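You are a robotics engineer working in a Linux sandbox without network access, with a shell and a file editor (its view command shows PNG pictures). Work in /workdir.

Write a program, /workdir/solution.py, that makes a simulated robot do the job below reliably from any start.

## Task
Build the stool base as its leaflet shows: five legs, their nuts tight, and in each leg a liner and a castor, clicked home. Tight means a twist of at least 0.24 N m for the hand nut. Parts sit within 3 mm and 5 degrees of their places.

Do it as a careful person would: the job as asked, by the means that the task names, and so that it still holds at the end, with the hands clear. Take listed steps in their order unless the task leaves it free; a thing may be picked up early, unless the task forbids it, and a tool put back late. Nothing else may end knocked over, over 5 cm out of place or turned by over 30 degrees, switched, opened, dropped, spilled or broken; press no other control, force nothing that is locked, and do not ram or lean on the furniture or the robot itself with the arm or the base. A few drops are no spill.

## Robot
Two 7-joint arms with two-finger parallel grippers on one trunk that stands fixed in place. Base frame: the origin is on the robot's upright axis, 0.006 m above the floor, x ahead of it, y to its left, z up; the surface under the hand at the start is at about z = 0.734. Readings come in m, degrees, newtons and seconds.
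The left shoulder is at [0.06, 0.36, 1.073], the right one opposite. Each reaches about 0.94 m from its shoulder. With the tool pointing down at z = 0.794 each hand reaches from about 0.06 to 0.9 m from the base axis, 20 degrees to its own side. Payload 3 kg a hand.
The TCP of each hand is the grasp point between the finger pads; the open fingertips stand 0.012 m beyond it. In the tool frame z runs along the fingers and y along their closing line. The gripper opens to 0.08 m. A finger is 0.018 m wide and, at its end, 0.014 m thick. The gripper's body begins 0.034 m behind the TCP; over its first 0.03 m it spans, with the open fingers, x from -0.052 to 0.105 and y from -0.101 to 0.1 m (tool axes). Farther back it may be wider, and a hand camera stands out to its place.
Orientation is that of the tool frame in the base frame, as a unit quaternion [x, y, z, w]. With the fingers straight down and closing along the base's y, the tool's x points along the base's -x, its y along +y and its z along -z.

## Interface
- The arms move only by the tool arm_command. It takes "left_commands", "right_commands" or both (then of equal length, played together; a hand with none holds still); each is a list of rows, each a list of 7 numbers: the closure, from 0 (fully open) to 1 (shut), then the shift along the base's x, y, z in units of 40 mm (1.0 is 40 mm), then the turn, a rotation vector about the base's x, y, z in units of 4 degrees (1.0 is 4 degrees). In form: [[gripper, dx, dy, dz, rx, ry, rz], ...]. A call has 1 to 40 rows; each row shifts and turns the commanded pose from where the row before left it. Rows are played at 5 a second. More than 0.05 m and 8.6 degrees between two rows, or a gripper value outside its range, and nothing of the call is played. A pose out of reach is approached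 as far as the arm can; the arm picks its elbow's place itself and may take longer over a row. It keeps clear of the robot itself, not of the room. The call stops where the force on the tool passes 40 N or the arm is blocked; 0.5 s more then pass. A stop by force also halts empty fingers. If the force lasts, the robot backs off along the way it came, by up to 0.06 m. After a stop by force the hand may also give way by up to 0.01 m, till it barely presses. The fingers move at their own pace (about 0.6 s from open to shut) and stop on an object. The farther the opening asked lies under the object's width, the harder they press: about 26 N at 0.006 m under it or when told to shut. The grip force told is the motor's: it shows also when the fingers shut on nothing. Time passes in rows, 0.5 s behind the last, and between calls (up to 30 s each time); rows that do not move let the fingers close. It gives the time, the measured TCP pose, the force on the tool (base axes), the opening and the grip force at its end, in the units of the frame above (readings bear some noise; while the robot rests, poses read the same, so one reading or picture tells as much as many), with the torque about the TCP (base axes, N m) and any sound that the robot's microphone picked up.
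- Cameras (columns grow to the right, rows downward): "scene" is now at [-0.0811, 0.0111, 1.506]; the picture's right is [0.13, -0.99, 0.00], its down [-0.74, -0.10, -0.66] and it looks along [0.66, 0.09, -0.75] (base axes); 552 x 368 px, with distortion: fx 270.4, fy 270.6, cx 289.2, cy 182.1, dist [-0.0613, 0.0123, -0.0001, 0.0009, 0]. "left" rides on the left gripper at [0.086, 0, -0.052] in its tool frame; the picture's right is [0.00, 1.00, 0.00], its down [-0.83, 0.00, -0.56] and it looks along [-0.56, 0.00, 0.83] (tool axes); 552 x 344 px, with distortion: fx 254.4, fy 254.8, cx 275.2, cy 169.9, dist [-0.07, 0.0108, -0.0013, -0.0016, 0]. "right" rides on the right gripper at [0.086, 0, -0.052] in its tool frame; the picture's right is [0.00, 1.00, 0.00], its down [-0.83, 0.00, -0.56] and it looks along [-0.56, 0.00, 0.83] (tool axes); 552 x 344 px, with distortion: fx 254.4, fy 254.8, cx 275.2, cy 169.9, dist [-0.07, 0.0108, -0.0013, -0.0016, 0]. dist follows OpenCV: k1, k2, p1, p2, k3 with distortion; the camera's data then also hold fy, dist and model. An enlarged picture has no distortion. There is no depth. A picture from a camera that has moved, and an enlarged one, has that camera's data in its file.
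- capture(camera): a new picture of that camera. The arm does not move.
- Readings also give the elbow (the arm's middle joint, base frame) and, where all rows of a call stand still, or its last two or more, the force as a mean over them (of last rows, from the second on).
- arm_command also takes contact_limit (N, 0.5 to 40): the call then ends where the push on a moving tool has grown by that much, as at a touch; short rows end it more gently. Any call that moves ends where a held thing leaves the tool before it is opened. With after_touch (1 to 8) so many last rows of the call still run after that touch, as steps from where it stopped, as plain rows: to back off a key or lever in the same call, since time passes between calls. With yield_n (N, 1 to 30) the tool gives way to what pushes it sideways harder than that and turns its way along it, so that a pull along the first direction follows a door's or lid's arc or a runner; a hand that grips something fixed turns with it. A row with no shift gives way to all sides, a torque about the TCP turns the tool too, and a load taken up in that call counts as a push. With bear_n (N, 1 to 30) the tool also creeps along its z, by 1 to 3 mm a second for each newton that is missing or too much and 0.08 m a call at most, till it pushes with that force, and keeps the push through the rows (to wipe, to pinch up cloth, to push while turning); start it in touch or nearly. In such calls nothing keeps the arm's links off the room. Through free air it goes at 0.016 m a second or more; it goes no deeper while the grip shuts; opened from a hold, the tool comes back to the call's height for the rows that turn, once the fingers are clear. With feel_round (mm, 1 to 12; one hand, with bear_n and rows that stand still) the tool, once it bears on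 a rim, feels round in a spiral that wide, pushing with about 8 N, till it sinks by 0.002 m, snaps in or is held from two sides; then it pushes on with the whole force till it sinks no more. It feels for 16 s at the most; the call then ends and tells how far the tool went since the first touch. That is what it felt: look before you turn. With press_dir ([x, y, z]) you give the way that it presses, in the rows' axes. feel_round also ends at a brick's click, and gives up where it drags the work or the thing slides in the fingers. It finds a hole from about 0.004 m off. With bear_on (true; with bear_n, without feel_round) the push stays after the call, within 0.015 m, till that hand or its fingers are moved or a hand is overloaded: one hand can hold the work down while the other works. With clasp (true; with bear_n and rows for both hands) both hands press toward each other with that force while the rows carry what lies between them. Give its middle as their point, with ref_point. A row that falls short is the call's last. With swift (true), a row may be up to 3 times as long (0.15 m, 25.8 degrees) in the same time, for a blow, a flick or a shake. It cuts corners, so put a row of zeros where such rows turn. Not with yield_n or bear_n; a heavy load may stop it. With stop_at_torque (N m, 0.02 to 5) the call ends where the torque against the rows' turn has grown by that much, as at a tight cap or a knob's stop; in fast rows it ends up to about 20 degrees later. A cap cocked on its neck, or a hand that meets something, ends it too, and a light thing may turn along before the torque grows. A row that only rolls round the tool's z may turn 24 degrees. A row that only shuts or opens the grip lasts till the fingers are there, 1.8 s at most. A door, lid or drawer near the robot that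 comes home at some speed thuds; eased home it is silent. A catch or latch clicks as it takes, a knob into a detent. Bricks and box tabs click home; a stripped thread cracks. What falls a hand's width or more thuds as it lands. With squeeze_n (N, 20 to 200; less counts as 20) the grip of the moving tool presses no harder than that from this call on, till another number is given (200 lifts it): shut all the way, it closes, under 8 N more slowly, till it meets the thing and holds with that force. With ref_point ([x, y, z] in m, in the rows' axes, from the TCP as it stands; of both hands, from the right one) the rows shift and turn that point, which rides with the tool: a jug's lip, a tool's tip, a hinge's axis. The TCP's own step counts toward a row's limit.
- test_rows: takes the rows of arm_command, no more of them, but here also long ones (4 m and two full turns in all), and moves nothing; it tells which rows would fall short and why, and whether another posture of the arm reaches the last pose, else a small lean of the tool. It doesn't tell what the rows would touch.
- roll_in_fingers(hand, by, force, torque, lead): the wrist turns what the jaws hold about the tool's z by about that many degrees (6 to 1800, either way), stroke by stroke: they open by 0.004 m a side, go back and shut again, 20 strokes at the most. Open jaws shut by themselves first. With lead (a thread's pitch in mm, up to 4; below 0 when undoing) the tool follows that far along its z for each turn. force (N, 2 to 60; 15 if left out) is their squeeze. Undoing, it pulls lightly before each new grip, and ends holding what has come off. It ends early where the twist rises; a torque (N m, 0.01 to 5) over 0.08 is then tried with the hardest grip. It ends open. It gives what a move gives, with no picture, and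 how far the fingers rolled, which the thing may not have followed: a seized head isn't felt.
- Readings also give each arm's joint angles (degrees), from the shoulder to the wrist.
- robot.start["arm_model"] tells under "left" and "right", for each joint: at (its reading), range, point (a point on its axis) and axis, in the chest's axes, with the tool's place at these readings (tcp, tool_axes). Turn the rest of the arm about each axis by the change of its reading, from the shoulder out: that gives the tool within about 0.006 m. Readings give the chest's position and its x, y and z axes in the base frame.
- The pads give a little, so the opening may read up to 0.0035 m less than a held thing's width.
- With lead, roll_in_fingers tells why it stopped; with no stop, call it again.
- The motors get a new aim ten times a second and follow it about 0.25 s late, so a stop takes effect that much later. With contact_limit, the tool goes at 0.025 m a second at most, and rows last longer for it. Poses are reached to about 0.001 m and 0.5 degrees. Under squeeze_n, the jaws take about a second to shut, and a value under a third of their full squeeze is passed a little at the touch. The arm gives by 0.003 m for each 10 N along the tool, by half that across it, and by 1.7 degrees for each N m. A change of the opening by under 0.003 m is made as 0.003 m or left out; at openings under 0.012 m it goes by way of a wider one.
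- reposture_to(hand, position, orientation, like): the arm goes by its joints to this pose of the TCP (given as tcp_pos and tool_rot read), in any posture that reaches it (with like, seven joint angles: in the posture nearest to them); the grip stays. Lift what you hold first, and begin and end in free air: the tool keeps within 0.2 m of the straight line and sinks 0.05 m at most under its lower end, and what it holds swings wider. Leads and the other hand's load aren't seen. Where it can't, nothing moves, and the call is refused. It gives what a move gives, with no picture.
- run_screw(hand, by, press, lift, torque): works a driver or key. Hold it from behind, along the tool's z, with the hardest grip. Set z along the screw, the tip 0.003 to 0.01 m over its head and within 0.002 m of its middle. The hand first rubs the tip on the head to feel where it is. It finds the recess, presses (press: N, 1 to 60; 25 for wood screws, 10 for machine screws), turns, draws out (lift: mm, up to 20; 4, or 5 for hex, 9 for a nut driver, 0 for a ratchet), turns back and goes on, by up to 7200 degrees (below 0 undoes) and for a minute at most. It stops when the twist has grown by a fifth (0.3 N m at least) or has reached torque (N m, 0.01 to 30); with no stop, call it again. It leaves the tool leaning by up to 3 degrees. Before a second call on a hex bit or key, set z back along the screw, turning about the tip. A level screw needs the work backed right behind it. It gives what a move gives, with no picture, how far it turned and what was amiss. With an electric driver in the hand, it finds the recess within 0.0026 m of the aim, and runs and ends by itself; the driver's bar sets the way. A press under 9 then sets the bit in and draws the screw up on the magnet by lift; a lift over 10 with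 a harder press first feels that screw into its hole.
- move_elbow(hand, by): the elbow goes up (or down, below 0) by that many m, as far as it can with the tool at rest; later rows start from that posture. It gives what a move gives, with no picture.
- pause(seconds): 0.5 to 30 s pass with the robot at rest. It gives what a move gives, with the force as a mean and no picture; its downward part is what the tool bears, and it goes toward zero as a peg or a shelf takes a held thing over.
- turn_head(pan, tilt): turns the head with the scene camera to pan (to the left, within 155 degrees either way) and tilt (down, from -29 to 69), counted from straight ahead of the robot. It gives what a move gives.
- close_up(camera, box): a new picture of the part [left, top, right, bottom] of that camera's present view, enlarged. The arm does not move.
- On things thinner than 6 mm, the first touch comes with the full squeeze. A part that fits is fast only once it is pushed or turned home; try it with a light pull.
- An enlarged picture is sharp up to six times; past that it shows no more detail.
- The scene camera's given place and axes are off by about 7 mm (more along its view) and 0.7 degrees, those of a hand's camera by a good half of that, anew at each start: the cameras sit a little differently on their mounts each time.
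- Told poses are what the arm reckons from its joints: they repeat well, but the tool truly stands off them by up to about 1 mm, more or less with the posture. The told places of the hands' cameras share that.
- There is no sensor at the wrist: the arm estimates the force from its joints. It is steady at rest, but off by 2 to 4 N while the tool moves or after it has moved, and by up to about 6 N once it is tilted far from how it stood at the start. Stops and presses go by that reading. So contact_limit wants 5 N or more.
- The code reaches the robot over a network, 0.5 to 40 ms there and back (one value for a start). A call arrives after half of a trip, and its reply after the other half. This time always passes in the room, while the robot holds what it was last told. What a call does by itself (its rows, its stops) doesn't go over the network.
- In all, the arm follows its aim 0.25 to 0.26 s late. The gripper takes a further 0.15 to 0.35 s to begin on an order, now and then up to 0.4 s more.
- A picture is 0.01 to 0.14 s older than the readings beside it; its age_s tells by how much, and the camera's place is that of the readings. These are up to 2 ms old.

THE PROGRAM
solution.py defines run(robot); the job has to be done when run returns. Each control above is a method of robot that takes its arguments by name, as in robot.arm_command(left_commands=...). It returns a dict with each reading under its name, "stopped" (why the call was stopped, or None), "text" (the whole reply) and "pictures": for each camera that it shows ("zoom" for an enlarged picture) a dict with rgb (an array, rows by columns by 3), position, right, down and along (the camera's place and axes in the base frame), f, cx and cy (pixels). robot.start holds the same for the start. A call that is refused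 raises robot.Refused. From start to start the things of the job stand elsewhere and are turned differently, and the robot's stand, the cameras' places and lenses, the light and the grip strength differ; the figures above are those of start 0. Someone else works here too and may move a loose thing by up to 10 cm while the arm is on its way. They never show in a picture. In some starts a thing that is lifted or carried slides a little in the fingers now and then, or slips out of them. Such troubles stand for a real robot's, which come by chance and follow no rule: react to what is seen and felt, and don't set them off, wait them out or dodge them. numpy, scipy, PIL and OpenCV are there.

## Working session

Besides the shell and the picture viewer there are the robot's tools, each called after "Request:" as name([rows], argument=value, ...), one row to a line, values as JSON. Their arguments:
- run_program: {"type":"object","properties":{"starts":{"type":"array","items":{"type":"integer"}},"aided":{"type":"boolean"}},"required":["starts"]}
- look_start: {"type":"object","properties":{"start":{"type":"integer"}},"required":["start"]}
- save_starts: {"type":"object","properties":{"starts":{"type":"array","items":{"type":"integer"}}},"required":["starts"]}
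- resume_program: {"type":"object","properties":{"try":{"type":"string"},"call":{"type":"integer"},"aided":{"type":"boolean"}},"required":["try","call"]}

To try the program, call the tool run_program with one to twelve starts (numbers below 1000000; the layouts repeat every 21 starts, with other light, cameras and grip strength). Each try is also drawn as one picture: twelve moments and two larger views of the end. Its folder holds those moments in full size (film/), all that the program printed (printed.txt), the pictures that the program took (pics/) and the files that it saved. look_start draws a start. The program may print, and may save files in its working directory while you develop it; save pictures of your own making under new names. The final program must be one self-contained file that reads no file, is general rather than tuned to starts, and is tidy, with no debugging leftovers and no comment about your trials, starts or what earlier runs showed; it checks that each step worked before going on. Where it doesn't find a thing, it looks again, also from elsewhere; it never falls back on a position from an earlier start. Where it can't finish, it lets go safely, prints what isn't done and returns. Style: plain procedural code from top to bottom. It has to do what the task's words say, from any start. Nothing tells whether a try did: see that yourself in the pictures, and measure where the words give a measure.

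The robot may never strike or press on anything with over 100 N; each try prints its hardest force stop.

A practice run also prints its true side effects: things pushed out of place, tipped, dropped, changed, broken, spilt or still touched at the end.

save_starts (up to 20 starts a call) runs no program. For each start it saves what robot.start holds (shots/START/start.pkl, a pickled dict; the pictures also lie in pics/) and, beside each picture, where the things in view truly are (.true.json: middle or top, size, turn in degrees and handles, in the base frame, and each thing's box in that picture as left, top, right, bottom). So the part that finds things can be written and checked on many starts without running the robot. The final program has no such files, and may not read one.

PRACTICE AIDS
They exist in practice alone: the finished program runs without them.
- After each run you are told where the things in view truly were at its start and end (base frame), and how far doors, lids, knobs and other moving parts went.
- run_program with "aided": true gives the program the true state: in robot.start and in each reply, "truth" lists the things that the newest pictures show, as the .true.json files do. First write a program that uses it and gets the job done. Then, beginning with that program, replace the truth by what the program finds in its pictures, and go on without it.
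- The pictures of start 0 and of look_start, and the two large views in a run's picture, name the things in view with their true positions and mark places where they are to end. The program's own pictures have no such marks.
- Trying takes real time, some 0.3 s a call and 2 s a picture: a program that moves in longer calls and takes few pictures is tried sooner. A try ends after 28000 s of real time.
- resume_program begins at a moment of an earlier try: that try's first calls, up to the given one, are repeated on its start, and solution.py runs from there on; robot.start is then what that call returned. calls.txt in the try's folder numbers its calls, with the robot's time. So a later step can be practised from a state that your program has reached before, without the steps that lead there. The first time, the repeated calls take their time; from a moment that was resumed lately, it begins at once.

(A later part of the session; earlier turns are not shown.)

```bash
cd /workdir; ls; ls src dev; wc -l src/*; md5sum solution.py solution_036.py; diff -r src src_bak_036
```

```text
__pycache__
dev
mont.py
pics
runs
shots
solution.py
solution_036.py
src
src_bak_024
src_bak_028
src_bak_033
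src_bak_034
src_bak_036
start0
dev:
al.py
b0.py
b1.py
b2.py
b3.py
ba.py
build.sh
c1.py
calib.pkl
e.py
e1.py
e10.py
e11.py
e12.py
e13.py
e14.py
e15.py
e16.py
e2.py
e20.py
e21.py
e22.py
e23.py
e24.py
e25.py
e26.py
e27.py
e28.py
e29.py
e3.py
e4.py
e40.py
e41.py
e5.py
e6.py
e7.py
e8.py
e9.py
ed.py
ends.py
ends_036.png
ends_037.png
far1.py
far2.py
far3.py
far4.py
far5.py
far6.py
fin.py
fin2.py
fv.py
h1.py
h2.py
h3.py
hubs.pkl
i1.py
kin.py
kinlib.py
lay.py
layouts.pkl
lib0.py
lib1.py
log.py
m1.py
m2.py
m3.py
m4.py
mc.py
mock.py
o
p1.py
pp.py
q.py
q2.py
r1.py
r2.py
r3.py
r4.py
r5.py
r6.py
r7.py
r8.py
rs.py
show.py
sv.py
t.py
t0.py
t1.py
t10.py
t11.py
t12.py
t13.py
t2.py
t3.py
t4.py
t5.py
t6.py
t6p.py
t7.py
t7p.py
t8.py
t9.py
tr.py
v1.py
v2.py
v3.py
vis.py
x1.py
x2.py
x3.py
x4.py
x5.py
x6.py

src:
s1_shapes.py
s2_vision.py
s3_search.py
s4_arm.py
s5_seats.py
s6_survey.py
s7_plan.py
s8_skills.py
s9_run.py
  271 src/s1_shapes.py
  151 src/s2_vision.py
  171 src/s3_search.py
  257 src/s4_arm.py
   61 src/s5_seats.py
  241 src/s6_survey.py
  300 src/s7_plan.py
  387 src/s8_skills.py
   78 src/s9_run.py
 1917 total
65b2fca6804b734baa3f96c7736e66d2  solution.py
65b2fca6804b734baa3f96c7736e66d2  solution_036.py
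diff -r src/s5_seats.py src_bak_036/s5_seats.py
24,28d23
< def is_far(seat):
<     """Whether the leg's socket is too far from the shoulders for a hand to hold a liner upright in it."""
<     return min(norm(home("liner", seat)[:3, 3] - arm["point"][0]) for arm in ARMS.values()) > 0.948
< 
< 
30,36c25
<     """The poses to choose from. A leg is laid a shade clockwise, as tightening turns the hub that way under it.
< 
<     In a far socket a liner is only stood, leaning toward the hand; it is righted and pressed home afterwards.
<     """
<     if kind == "liner" and is_far(seat):
<         return np.array([mouth(kind, seat) @ frame(z=-0.003, pitch=14, yaw=yaw) @ inv(frame(*SHAPES[kind]["nose"]))
<                          for yaw in range(0, 360, 5)])
---
>     """The poses to choose from. A leg is laid a shade clockwise, as tightening turns the hub that way under it."""
47c36
<     """The number of the seat that the part has entered and sits straight in, if any. A far liner may still lean."""
---
>     """The number of the seat that the part has entered and sits straight in, if any."""
52,54c41,42
<         entered, straight = (0, 0.8) if kind == "liner" and is_far(seat) else (0.003, 0.98)
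<         if (base_of(kind, seat) and norm(off[:2]) < 0.005 and -0.012 < off[2] < SHAPES[kind]["depth"] - entered
<                 and part["pose"][2, 2] > straight and not askew):
---
>         if (base_of(kind, seat) and norm(off[:2]) < 0.005 and -0.012 < off[2] < SHAPES[kind]["depth"] - 0.003
>                 and part["pose"][2, 2] > 0.98 and not askew):
diff -r src/s7_plan.py src_bak_036/s7_plan.py
54,57c54,55
<     from_the_side = [(frame(z=middle, pitch=tilt, yaw=yaw) @ frame(z=0.005), ends[0][2], 0)
<                      for yaw in yaws for tilt in (70, 90, 110)]
<     at_arms_length = [(frame(yaw=yaw) @ frame(0.008, 0, 0.012, pitch=32), ends[0][2], 2) for yaw in yaws]
<     return from_an_end + from_the_side + at_arms_length * (kind == "liner")
---
>     return from_an_end + [(frame(z=middle, pitch=tilt, yaw=yaw) @ frame(z=0.005), ends[0][2], 0)
>                           for yaw in yaws for tilt in (70, 90, 110)]
271,277d268
< 
< 
< def plan_righting(liner):
<     """For a liner that leans in its socket: a push on its flange that brings it over its nose."""
<     way = (apply(liner["pose"], SHAPES["liner"]["nose"]) - spot(liner)) * (1, 1, 0)
<     points = spot(liner) + np.linspace(-0.026 * unit(way), way - 0.015 * unit(way), 3)
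<     return best_stroke(liner, [(points, heading(way), 0 if norm(way) > 0.004 else np.inf)])
diff -r src/s8_skills.py src_bak_036/s8_skills.py
161,163d160
<     force = 28 if depth and kind in STEPS[2:] else 6
<     if depth and goals[0, 2, 2] < 0.98:  # a leaning liner only has to enter
<         depth, rim, force = 0.005, 0, 6
182c179
<             short = push(robot, hand, target, force, rim, model["touch"])
---
>             short = push(robot, hand, target, 28 if depth and kind in STEPS[2:] else 6, rim, model["touch"])
336,341c333,334
<     """Presses the liner home from over its nose, with the shut fingers. One finger of the open hand reaches farther."""
<     seat, nose = liner["seat"], SHAPES["liner"]["nose"]
<     way = proud(liner, seat)[2] * UP
<     seated = frame(*apply(liner["pose"], nose) - nose - way)
<     width, fingers = (0.08, (-0.047, 0.047)) if is_far(seat) else (0.0, [0])
<     poses = np.array([tips_at(seated @ frame(z=0.004, yaw=yaw), tilt) @ upright(y=y, yaw=side) for y in fingers
---
>     """Presses the liner home with the shut fingers."""
>     poses = np.array([tips_at(frame(*spot(liner) + 0.004 * UP, yaw=yaw), tilt) @ upright(yaw=side)
343,347c336,340
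<     hand, pose = handiest(poses, width, liner)
<     grip = inv(seated) @ pose
<     pose = come_over(robot, hand, liner, shifted(pose, way), 0.04)
<     jaws(robot, hand, width)
<     come_down(robot, hand, shifted(pose, (0.003 + 0.01 * norm(liner["pose"][:2, 2])) * UP))
---
>     hand, pose = handiest(poses, 0.0, liner)
>     pose = come_over(robot, hand, liner, pose, 0.04)
>     jaws(robot, hand, 0)
>     come_down(robot, hand, shifted(pose, 0.003 * UP))
>     way = proud(liner, liner["seat"])[2] * UP
349c342
<     liner["pose"] = shifted(pose @ inv(grip), max(short, 0) * UP - way)
---
>     liner["pose"] = shifted(liner["pose"], max(short, 0) * UP - way)
354c347
<     liner["fast"] = liner["seat"] is not None and proud(liner, seat)[2] < 0.002
---
>     liner["fast"] = liner["seat"] is not None and proud(liner, liner["seat"])[2] < 0.002
diff -r src/s9_run.py src_bak_036/s9_run.py
27,28d26
<     elif kind == "liner" and (move := plan_righting(part))["cost"] < np.inf:
<         carry_out(robot, move)
```

```bash
cd /workdir; cat src/s8_skills.py src/s9_run.py
```

```text
# ---------------------------------------------------------------- handling the parts

def confirm(robot, hand, part):
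    """Looks from where the hand is whether the part is where it should be, and refines its pose."""
    model = SHAPES[part["kind"]]
    seen = seen_in(look(robot, hand, spot(part), model["radius"] + 0.008), part, (0.001, 0.001, 0.0003, 0.2, 0.2, 1))
    part["sure"] = seen["score"] > 0.75 * model["least"] and norm(spot(seen) - spot(part)) < 0.004
    if part["sure"]:
        part["pose"] = seen["pose"]
    return part["sure"]


def come_over(robot, hand, part, pose, width):
    """Brings the open hand over the part for a last look. Gives the tool pose corrected by that."""
    grip = inv(part["pose"]) @ pose
    take_turn(robot, hand)
    travel(robot, hand, stand_off(pose))
    jaws(robot, hand, width)
    if not confirm(robot, hand, part):
        raise Setback(f"the {part['kind']} is not where it was")
    return part["pose"] @ grip


def come_down(robot, hand, pose):
    glide(robot, hand, shifted(pose, 0.04 * way_out(pose)))
    if not glide(robot, hand, shifted(pose, 0.003 * way_out(pose)), 0.005, contact_limit=8):
        FAILED.append(pose)
        back_off(robot, hand)
        raise Setback("the hand met something on its way down")
    trim(robot, hand, shifted(pose, 0.003 * way_out(pose)))
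    play(robot, hand, [np.r_[-0.003 * way_out(pose), 0, 0, 0]])


def back_off(robot, hand):
    pose = tool(hand)
    glide(robot, hand, shifted(pose, 0.045 * way_out(pose)), 0.01)
    glide(robot, hand, stand_off(pose))


def grasp(robot, hand, part, grip, approach):
    poses, widths, _, _ = grips(part["kind"])
    turn, gap, _, _ = approach
    pose = come_over(robot, hand, part, part["pose"] @ poses[grip] @ turn, widths[grip] + 2 * gap)
    come_down(robot, hand, pose)
    jaws(robot, hand, 0, squeeze_n=200)
    if abs(opening(hand) - widths[grip]) > 0.005:
        FAILED.append(pose)
        part["sure"] = False
        jaws(robot, hand, widths[grip] + 2 * gap)
        back_off(robot, hand)
        raise Setback(f"the fingers did not get the {part['kind']}")
    ARMS[hand].update(load=part, hold=inv(poses[grip]), width=widths[grip], source=part["pose"])


def lift(robot, hand):
    pose, part = tool(hand), ARMS[hand]["load"]
    if not glide(robot, hand, shifted(pose, (SHAPES[part["kind"]]["depth"] + 0.012) * UP), 0.005, contact_limit=12):
        FAILED.append(pose)
        push(robot, hand, pose, 5)
        let_go(robot, hand)
        raise Setback(f"the {part['kind']} is caught")
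    part.update(seat=None, stuck=False)


def let_go(robot, hand):
    """Opens the hand, backs off and sees where the part has come to rest."""
    arm, pose = ARMS[hand], tool(hand)
    part, arm["load"] = arm["load"], None
    jaws(robot, hand, arm["width"] + 0.012)
    back_off(robot, hand)
    if not confirm(robot, hand, part):
        FAILED.append(pose)
    if part["sure"] and seat_of(part) is not None:
        part["seat"] = seat_of(part)
    else:
        inspect(robot, part)


def seen_held(view, part, pose, hold):
    """A copy of the part, fitted to the view from that hold of the tool at that pose."""
    seen = dict(part, pose=pose @ hold)
    fit([seen], [view], (0.002, 0.001, 0.002, 2, 5, 2), [], axes=pose[:3, :3])
    return seen


def measure_hold(robot, hand, untouched):
    """Finds how the part sits in the fingers. Gives by how much its nose had moved.

    The jaws square up a leg or a nut more exactly than a picture shows turns and distances.
    Unless such a part has touched something or plainly slid, it is therefore only shifted across the line of sight.
    """
    arm, pose = ARMS[hand], tool(hand)
    part, model = arm["load"], SHAPES[arm["load"]["kind"]]
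    view = look(robot, hand, spot(part), model["radius"] + 0.006)
    holds = [frame(x, 0, z, pitch=pitch) @ arm["hold"]
             for x, z, pitch in product((0, -0.005, 0.005), (0, -0.005, 0.005), (0, -10, 10))]
    guesses = [seen_held(view, part, pose, hold) for hold in holds]
    if part["kind"] == "leg" and likeliest(guesses)["score"] < model["least"]:
        guesses += [seen_held(view, part, pose, hold @ frame(along))
                    for hold in holds[:3] for along in np.linspace(-0.035, 0.035, 14)]
    elif part["kind"] == "castor":
        guesses.append(dict(guesses[0]))
        sweep_stem(guesses[-1], [view], [], view["screens"])
    best = likeliest(guesses)
    if best["score"] < 0.6 * model["least"]:
        raise Setback(f"the {part['kind']} sits wrong in the fingers")
    nose = apply(part["pose"], model["nose"])
    slip, turn = norm(apply(best["pose"], model["nose"]) - nose), norm(twist_to(part["pose"], best["pose"])[3:])
    if untouched and part["kind"] in ("leg", "nut") and slip < 0.0075 and turn < np.radians(4.5):
        best = dict(part)
        fit([best], [view], (0.002, 0.002, 0.0002, 0.05, 0.05, 0.05), [], axes=facing(view, nose)[:3, :3])
        slip = norm(spot(best) - spot(part))
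    part.update(best)
    arm["hold"] = inv(pose) @ part["pose"]
    return slip


def push(robot, hand, target, force, rim=np.inf, touch=0.0):
    """Goes straight down toward the pose till the tool bears with that force or something clicks, and eases off.

    While more than rim short, it bears with a light touch only and feels round in a spiral where it catches.
    The arm's give would push the tool outward, so the aim leans inward and yields to side forces.
    Gives how far the tool stayed short of the pose.
    """
    arm, rest, clicks = ARMS[hand], np.array(READINGS[hand + "_ft_force"]), SOUNDS["click"]
    inward = unit(arm["point"][0, :2] - target[:2, 3])
    give, caught_at, feels = (tool(hand) - arm["aim"])[2, 3], np.inf, 0
    for _ in range(90):
        load, off = READINGS[hand + "_ft_force"] - rest, twist_to(target, tool(hand))
        limit = touch if off[2] > rim else force
        if off[2] < caught_at - 0.003:
            caught_at, feels = off[2], 0
        if norm(load) > limit + 10 or off[2] < -0.003 or norm(off[:2]) > 0.005:
            break
        if load[2] < limit:
            growth = (tool(hand) - arm["aim"])[2, 3] - give
            give += growth
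            aside = 0.35 * growth * inward * (load[2] > 2.5) + (load - load.clip(-2, 2))[:2] / 4000
            down = np.clip((limit - load[2]) / 2000, 0.001, 0.003 if off[2] > 0.007 else 0.002)
            play(robot, hand, [np.r_[aside, -down, -0.5 * off[3:]]])
        elif off[2] > rim and feels < 16:
            feels += 1
            play(robot, hand, [np.r_[0.00016 * (feels + 2) * SPOKES[feels % 5][:3, 0], 0, 0, 0]])
        else:
            break
        if READINGS["stopped"] or SOUNDS["click"] > clicks:
            break
    short = (tool(hand) - target)[2, 3]
    glide(robot, hand, tool(hand), 0.008)
    return short


def put(robot, hand, goals, seat=None):
    """Takes the held part to the handiest of these poses. At a seat it aims by sight, and tries again if it misses."""
    arm = ARMS[hand]
    part, clicks = arm["load"], SOUNDS["click"]
    kind, model = part["kind"], SHAPES[part["kind"]]
    depth, rim, heights = (0, np.inf, [0.007]) if seat is None else (model["depth"], model["rim"], [0.006, 0.003])
    force = 28 if depth and kind in STEPS[2:] else 6
    if depth and goals[0, 2, 2] < 0.98:  # a leaning liner only has to enter
        depth, rim, force = 0.005, 0, 6
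    for attempt in range(4):
        poses = goals @ inv(arm["hold"])
        costs = effort(shifted(poses, 0.003 * UP), arm["width"] + 0.012, obstacles(part))[HANDS.index(hand)]
        if costs.min() == np.inf:
            break
        goal, views = goals[costs.argmin()], []
        carry(robot, hand, shifted(poses[costs.argmin()], (depth + 0.028) * UP))
        for height in heights:
            if measure_hold(robot, hand, attempt == 0) > (0.005 if depth else 0.01):
                glide(robot, hand, shifted(tool(hand), 0.01 * UP))
                break
            if seat is not None:
                change = sight_seat(robot, hand, kind, seat, views)
                goal, goals = change @ goal, change @ goals
            target = goal @ inv(arm["hold"])
            hover(robot, hand, shifted(target, (depth + height) * UP))
        else:
            trim(robot, hand, shifted(target, (depth + height) * UP))
            short = push(robot, hand, target, force, rim, model["touch"])
            if short < rim:
                part["fast"] = kind == "castor" and SOUNDS["click"] > clicks
                part["pose"] = shifted(goal, max(short, 0) * UP)
                let_go(robot, hand)
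                return
            glide(robot, hand, shifted(tool(hand), max(depth - short, 0) * UP + 0.02 * UP), 0.005)
    FAILED.append(poses[costs.argmin()])
    raise Setback(f"the {kind} could not be set in place")


def hover(robot, hand, pose):
    """Lowers the held part to a pose in free air."""
    if not glide(robot, hand, pose, 0.005, contact_limit=9):
        FAILED.append(pose)
        glide(robot, hand, shifted(tool(hand), 0.04 * UP))
        raise Setback("something is in the way")


def sight_seat(robot, hand, kind, seat, views):
    """Adds a view of the seat and fits its place anew, as the hub has some play on the jig. Gives the change."""
    base, before, hub = base_of(kind, seat), mouth(kind, seat), the("hub")["pose"]
    views.append(look(robot, hand, before[:3, 3], 0.085 if base["kind"] == "hub" else 0.025))
    views[-1]["screens"] += solids_of([ARMS[hand]["load"]])
    guesses = [dict(base, pose=hub @ frame(yaw=yaw) @ inv(hub) @ base["pose"]) for yaw in (0, -0.8, 0.8, -1.6, 1.6)]
    for guess in guesses:
        fit([guess], views, (0.001, 0.001, 0.0003, 0.01, 0.01, 0.3), others(base, ARMS[hand]["load"]),
            (0.003, 0.002, 0.001, 0.001))
    seen = likeliest(guesses)
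    if seen["score"] > 0.35 and seen["seen"] > 30:
        base["pose"] = seen["pose"]
    return mouth(kind, seat) @ inv(before)


def nudge(robot, hand, part, stroke):
    start = come_over(robot, hand, part, stroke[0], 0.04)
    jaws(robot, hand, 0)
    come_down(robot, hand, start)
    play(robot, hand, [step for a, b in zip(stroke, stroke[1:]) for step in steps_to(a, b, 0.003)], contact_limit=8)
    part["pose"] = shifted(part["pose"], 0.8 * (tool(hand) - start)[:3, 3])
    glide(robot, hand, moved(tool(hand), 0.1 * twist_to(stroke[-1], start)))
    back_off(robot, hand)
    jaws(robot, hand, 0.06)
    inspect(robot, part)


def carry_out(robot, move):
    hand, part = HANDS[move["side"]], move["part"]
    if "stroke" in move:
        nudge(robot, hand, part, move["stroke"])
        return
    grasp(robot, hand, part, move["grip"], move["approach"])
    lift(robot, hand)
    put(robot, hand, move["goals"], move["seat"])
    part["halts"] = part.get("halts", 0) + 1


def handiest(poses, width, spared):
    """The hand and the one of these tool poses that cost least."""
    costs = effort(poses, width, obstacles(spared))
    if costs.min() == np.inf:
        raise Setback(f"no hand gets at the {spared['kind']}")
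    side, best = cheapest(costs)
    return HANDS[side], poses[best]


def roll(robot, hand, angle, stride, **options):
    """Turns the tool about its own axis. Gives how far it got."""
    count, before = int(np.ceil(abs(angle) / stride)) or 1, joints(hand)[6]
    step = np.r_[0, 0, 0, np.radians(angle / count) * ARMS[hand]["aim"][:3, 2]]
    if play(robot, hand, [step] * count, **options)["stopped"]:
        return (joints(hand)[6] - before) * ARMS[hand]["sense"]
    return angle


def come_onto(robot, nut, wound):
    """Brings a hand's open fingers round the nut, its wrist wound that far from mid-range. Gives the hand."""
    middle = frame(*spot(nut), yaw=heading(nut["pose"][:3, 0]))
    poses = np.array([middle @ upright(z=0.006, yaw=yaw) for yaw in np.arange(22.5, 360, 45)])
    hand, _ = handiest(poses, 0.041, nut)
    pose = poses[np.abs(postures(hand, poses)[0][:, 6] + 45 - wound * ARMS[hand]["sense"]).argmin()]
    come_down(robot, hand, come_over(robot, hand, nut, pose, 0.041))
    return hand


def come_off(robot, hand, nut):
    nut["pose"] = tool(hand) @ inv(upright(z=0.006, yaw=22.5))
    jaws(robot, hand, 0.041)
    back_off(robot, hand)
    inspect(robot, nut)


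def tighten(robot, nut):
    """Spins the nut down with a light grip; then, with a firm one, it has to stand a slow twist of 0.4 N m."""
    hand = come_onto(robot, nut, -135)
    lowest, turned, snug = spot(the("hub"))[2] + 0.06, 0, False
    for _ in range(18):
        jaws(robot, hand, 0, squeeze_n=200 if snug else 20)
        if abs(opening(hand) - 0.03) > 0.004:
            break
        if not snug:
            play(robot, hand, [np.r_[0, 0, np.clip(lowest - tool(hand)[2, 3], -0.001, 0), 0, 0, 0]])
        angle, stride = (15, 1.5) if snug else (260 - turned, 22.5)
        turned += roll(robot, hand, angle, stride, stop_at_torque=0.4 if snug else 0.3)
        resisted = "torque" in str(READINGS["stopped"])
        nut["fast"], snug = snug and resisted, resisted
        if nut["fast"] or READINGS["stopped"] and not resisted:
            break
        jaws(robot, hand, 0.041)
        turned += roll(robot, hand, min(245 - turned, 0) if snug else -45 * round(turned / 45), 22.5)
    come_off(robot, hand, nut)
    nut["fast"] &= nut["seat"] is not None and proud(nut, nut["seat"])[2] < -0.006


def slacken(robot, nut):
    hand = come_onto(robot, nut, 45)
    jaws(robot, hand, 0, squeeze_n=200)
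    nut["fast"] = False
    roll(robot, hand, -135, 22.5)
    come_off(robot, hand, nut)


def measure_skew(robot, leg):
    """How far the leg's socket stands to the side of its place. The nuts show where the studs are that they hide."""
    hub, nuts = the("hub"), [thing for thing in THINGS if thing["kind"] == "nut" and thing.get("fast")]
    views = [look_closely(robot, apply(leg["pose"], (-0.05, 0, 0)), 0.15, leg)]
    views += [look(robot, views[0]["camera"], spot(thing), 0.1) for thing in (hub, leg)]
    fit([hub, leg, *nuts], views, (0.002, 0.002, 0.0003, 0.01, 0.01, 2), THINGS,
        (0.006, 0.004, 0.003, 0.002, 0.001, 0.001))
    aside = [apply(inv(home("nut", nut["seat"])), spot(nut))[1] for nut in nuts]
    hub["pose"] = hub["pose"] @ frame(yaw=np.degrees(sum(aside) / 5 / 0.055))
    return apply(inv(home("leg", leg["seat"])) @ leg["pose"], (0.08, 0, 0))[1]


def straighten(robot, leg):
    """Checks the leg under its tight nut. If it is askew, slackens the nut and turns the leg right."""
    seat, skew = leg["seat"], measure_skew(robot, leg)
    leg["fast"] = abs(skew) < min(0.0028 + 0.001 * leg.get("reworked", 0), 0.006)
    if not leg["fast"]:
        leg["reworked"] = leg.get("reworked", 0) + 1
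        picks, approaches = picking(leg)
        side, grip = cheapest(picks - 20 * grips("leg")[0][:, 0, 3])
        if picks.min() == np.inf:
            raise Setback("no hand gets at the leg")
        slacken(robot, the("nut", seat))
        grasp(robot, HANDS[side], leg, grip, APPROACHES[approaches[side, grip]])
        about_stud = frame(-0.08, yaw=np.degrees(-skew / 0.16)) @ frame(0.08)
        target = ARMS[HANDS[side]]["source"] @ about_stud @ grips("leg")[0][grip]
        glide(robot, HANDS[side], target, 0.001, contact_limit=8)
        trim(robot, HANDS[side], target)
        let_go(robot, HANDS[side])


def press_liner(robot, liner):
    """Presses the liner home from over its nose, with the shut fingers. One finger of the open hand reaches farther."""
    seat, nose = liner["seat"], SHAPES["liner"]["nose"]
    way = proud(liner, seat)[2] * UP
    seated = frame(*apply(liner["pose"], nose) - nose - way)
    width, fingers = (0.08, (-0.047, 0.047)) if is_far(seat) else (0.0, [0])
    poses = np.array([tips_at(seated @ frame(z=0.004, yaw=yaw), tilt) @ upright(y=y, yaw=side) for y in fingers
                      for yaw in range(0, 360, 15) for tilt in (0, 25, 35, 45, 52) for side in (0, 180)])
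    hand, pose = handiest(poses, width, liner)
    grip = inv(seated) @ pose
    pose = come_over(robot, hand, liner, shifted(pose, way), 0.04)
    jaws(robot, hand, width)
    come_down(robot, hand, shifted(pose, (0.003 + 0.01 * norm(liner["pose"][:2, 2])) * UP))
    short = push(robot, hand, shifted(pose, -way), 31 if way[2] > 0.001 else 26)
    liner["pose"] = shifted(pose @ inv(grip), max(short, 0) * UP - way)
    back_off(robot, hand)
    jaws(robot, hand, 0.04)
    if not confirm(robot, hand, liner):
        inspect(robot, liner)
    liner["fast"] = liner["seat"] is not None and proud(liner, seat)[2] < 0.002


def press_castor(robot, castor):
    """Grips the castor anew, as squarely over its stem as can be, and presses till it clicks or stands a light pull."""
    picks, approaches = picking(castor)
    picks += 300 * norm((grips("castor")[0][:, :3, 3] - SHAPES["castor"]["nose"])[:, :2], axis=1)
    if picks.min() == np.inf:
        raise Setback("no hand gets at the castor")
    (side, grip), clicks = cheapest(picks), SOUNDS["click"]
    hand = HANDS[side]
    grasp(robot, hand, castor, grip, APPROACHES[approaches[side, grip]])
    goal = home("castor", castor["seat"], heading(castor["pose"][:3, 0]))
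    push(robot, hand, goal @ inv(ARMS[hand]["hold"]), 31)
    holds = False
    if SOUNDS["click"] == clicks:
        holds = not glide(robot, hand, shifted(tool(hand), 0.008 * UP), 0.0005, contact_limit=7)
        push(robot, hand, goal @ inv(ARMS[hand]["hold"]), 31)
        SOUNDS["pop"] = 0
    castor.update(pose=goal, fast=holds or SOUNDS["click"] > clicks)
    if not castor["fast"]:
        FAILED.append(tool(hand))
    let_go(robot, hand)


def put_aside(robot, hand):
    """Frees the hand: the part goes on a free spot or back where it came from, or else down where it is."""
    arm = ARMS[hand]
    try:
        put(robot, hand, np.concatenate([*resting_places(arm["load"]), [arm["source"]]]))
    except Setback:
        if arm["load"]:
            glide(robot, hand, shifted(tool(hand), (spot(the("jig")) - tool(hand)[:3, 3]) * UP), 0.005, contact_limit=6)
            let_go(robot, hand)


# ---------------------------------------------------------------- the job

ORDER = (2, 3, 4, 1, 0)   # the far seats first, so that nothing has to be reached over


def is_done(kind, seat):
    part = the(kind, seat)
    if part and kind == "nut" and not the("leg", seat).get("fast"):
        return False
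    return part is not None and (kind == "leg" or part.get("fast", False))


def next_job(tries):
    """The first step that is still open, at its first seat. A seat that gives trouble waits for the others."""
    jobs = [(kind, seat) for step, kind in enumerate(STEPS) for seat in ORDER if tries[kind, seat] < 15
            and not is_done(kind, seat) and all(is_done(earlier, seat) for earlier in STEPS[:step])]
    return min(jobs, key=lambda job: (STEPS.index(job[0]), tries[job] // 5), default=None)


def advance(robot, kind, seat, margin):
    """Brings such a part to the seat, or makes the one that is there fast."""
    part = the(kind, seat)
    if not part:
        carry_out(robot, plan(kind, seat, margin))
    elif kind == "liner" and (move := plan_righting(part))["cost"] < np.inf:
        carry_out(robot, move)
    elif not part.get("fast"):
        {"nut": tighten, "liner": press_liner, "castor": press_castor}[kind](robot, part)
    else:
        straighten(robot, the("leg", seat))


def free_hands(robot):
    for hand in HANDS:
        if ARMS[hand]["load"]:
            put_aside(robot, hand)
        elif ARMS[hand]["closure"] == 1:
            jaws(robot, hand, 0.06)


def build(robot):
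    """Works through the steps, with a look over the table before each and after every setback."""
    tries, setbacks, surveyed = Counter(), Counter(), None
    while job := next_job(tries):
        kind, seat = job
        try:
            if surveyed != kind:
                free_hands(robot)
                survey(robot)
                surveyed = kind
                continue
            advance(robot, kind, seat, 0.008 + 0.006 * (setbacks[job] % 5))
        except (Setback, robot.Refused) as setback:
            print(f"{kind} {seat + 1}: {setback}")
            setbacks[job] += 1
            surveyed = None
            if missing(kind) and not the(kind, seat):
                THINGS.append(dict(kind=kind, pose=home(kind, seat), sure=False, new=True))
        tries[job] += 1
        if SOUNDS.pop("pop", 0):
            surveyed = None
            for castor in filter(None, (the("castor", seat) for seat in ORDER)):
                castor.update(fast=False, sure=False)


def run(robot):
    read_start(robot.start)
    try:
        find_jig(robot)
        build(robot)
        free_hands(robot)
        park(robot, *HANDS)
    except (Setback, robot.Refused) as setback:
        print(f"Stopped: {setback}.")
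    undone = [f"{kind} {seat + 1}" for kind in STEPS for seat in range(5) if not is_done(kind, seat)]
    print("Not done: " + ", ".join(undone) if undone else "The stool base is built.")
```

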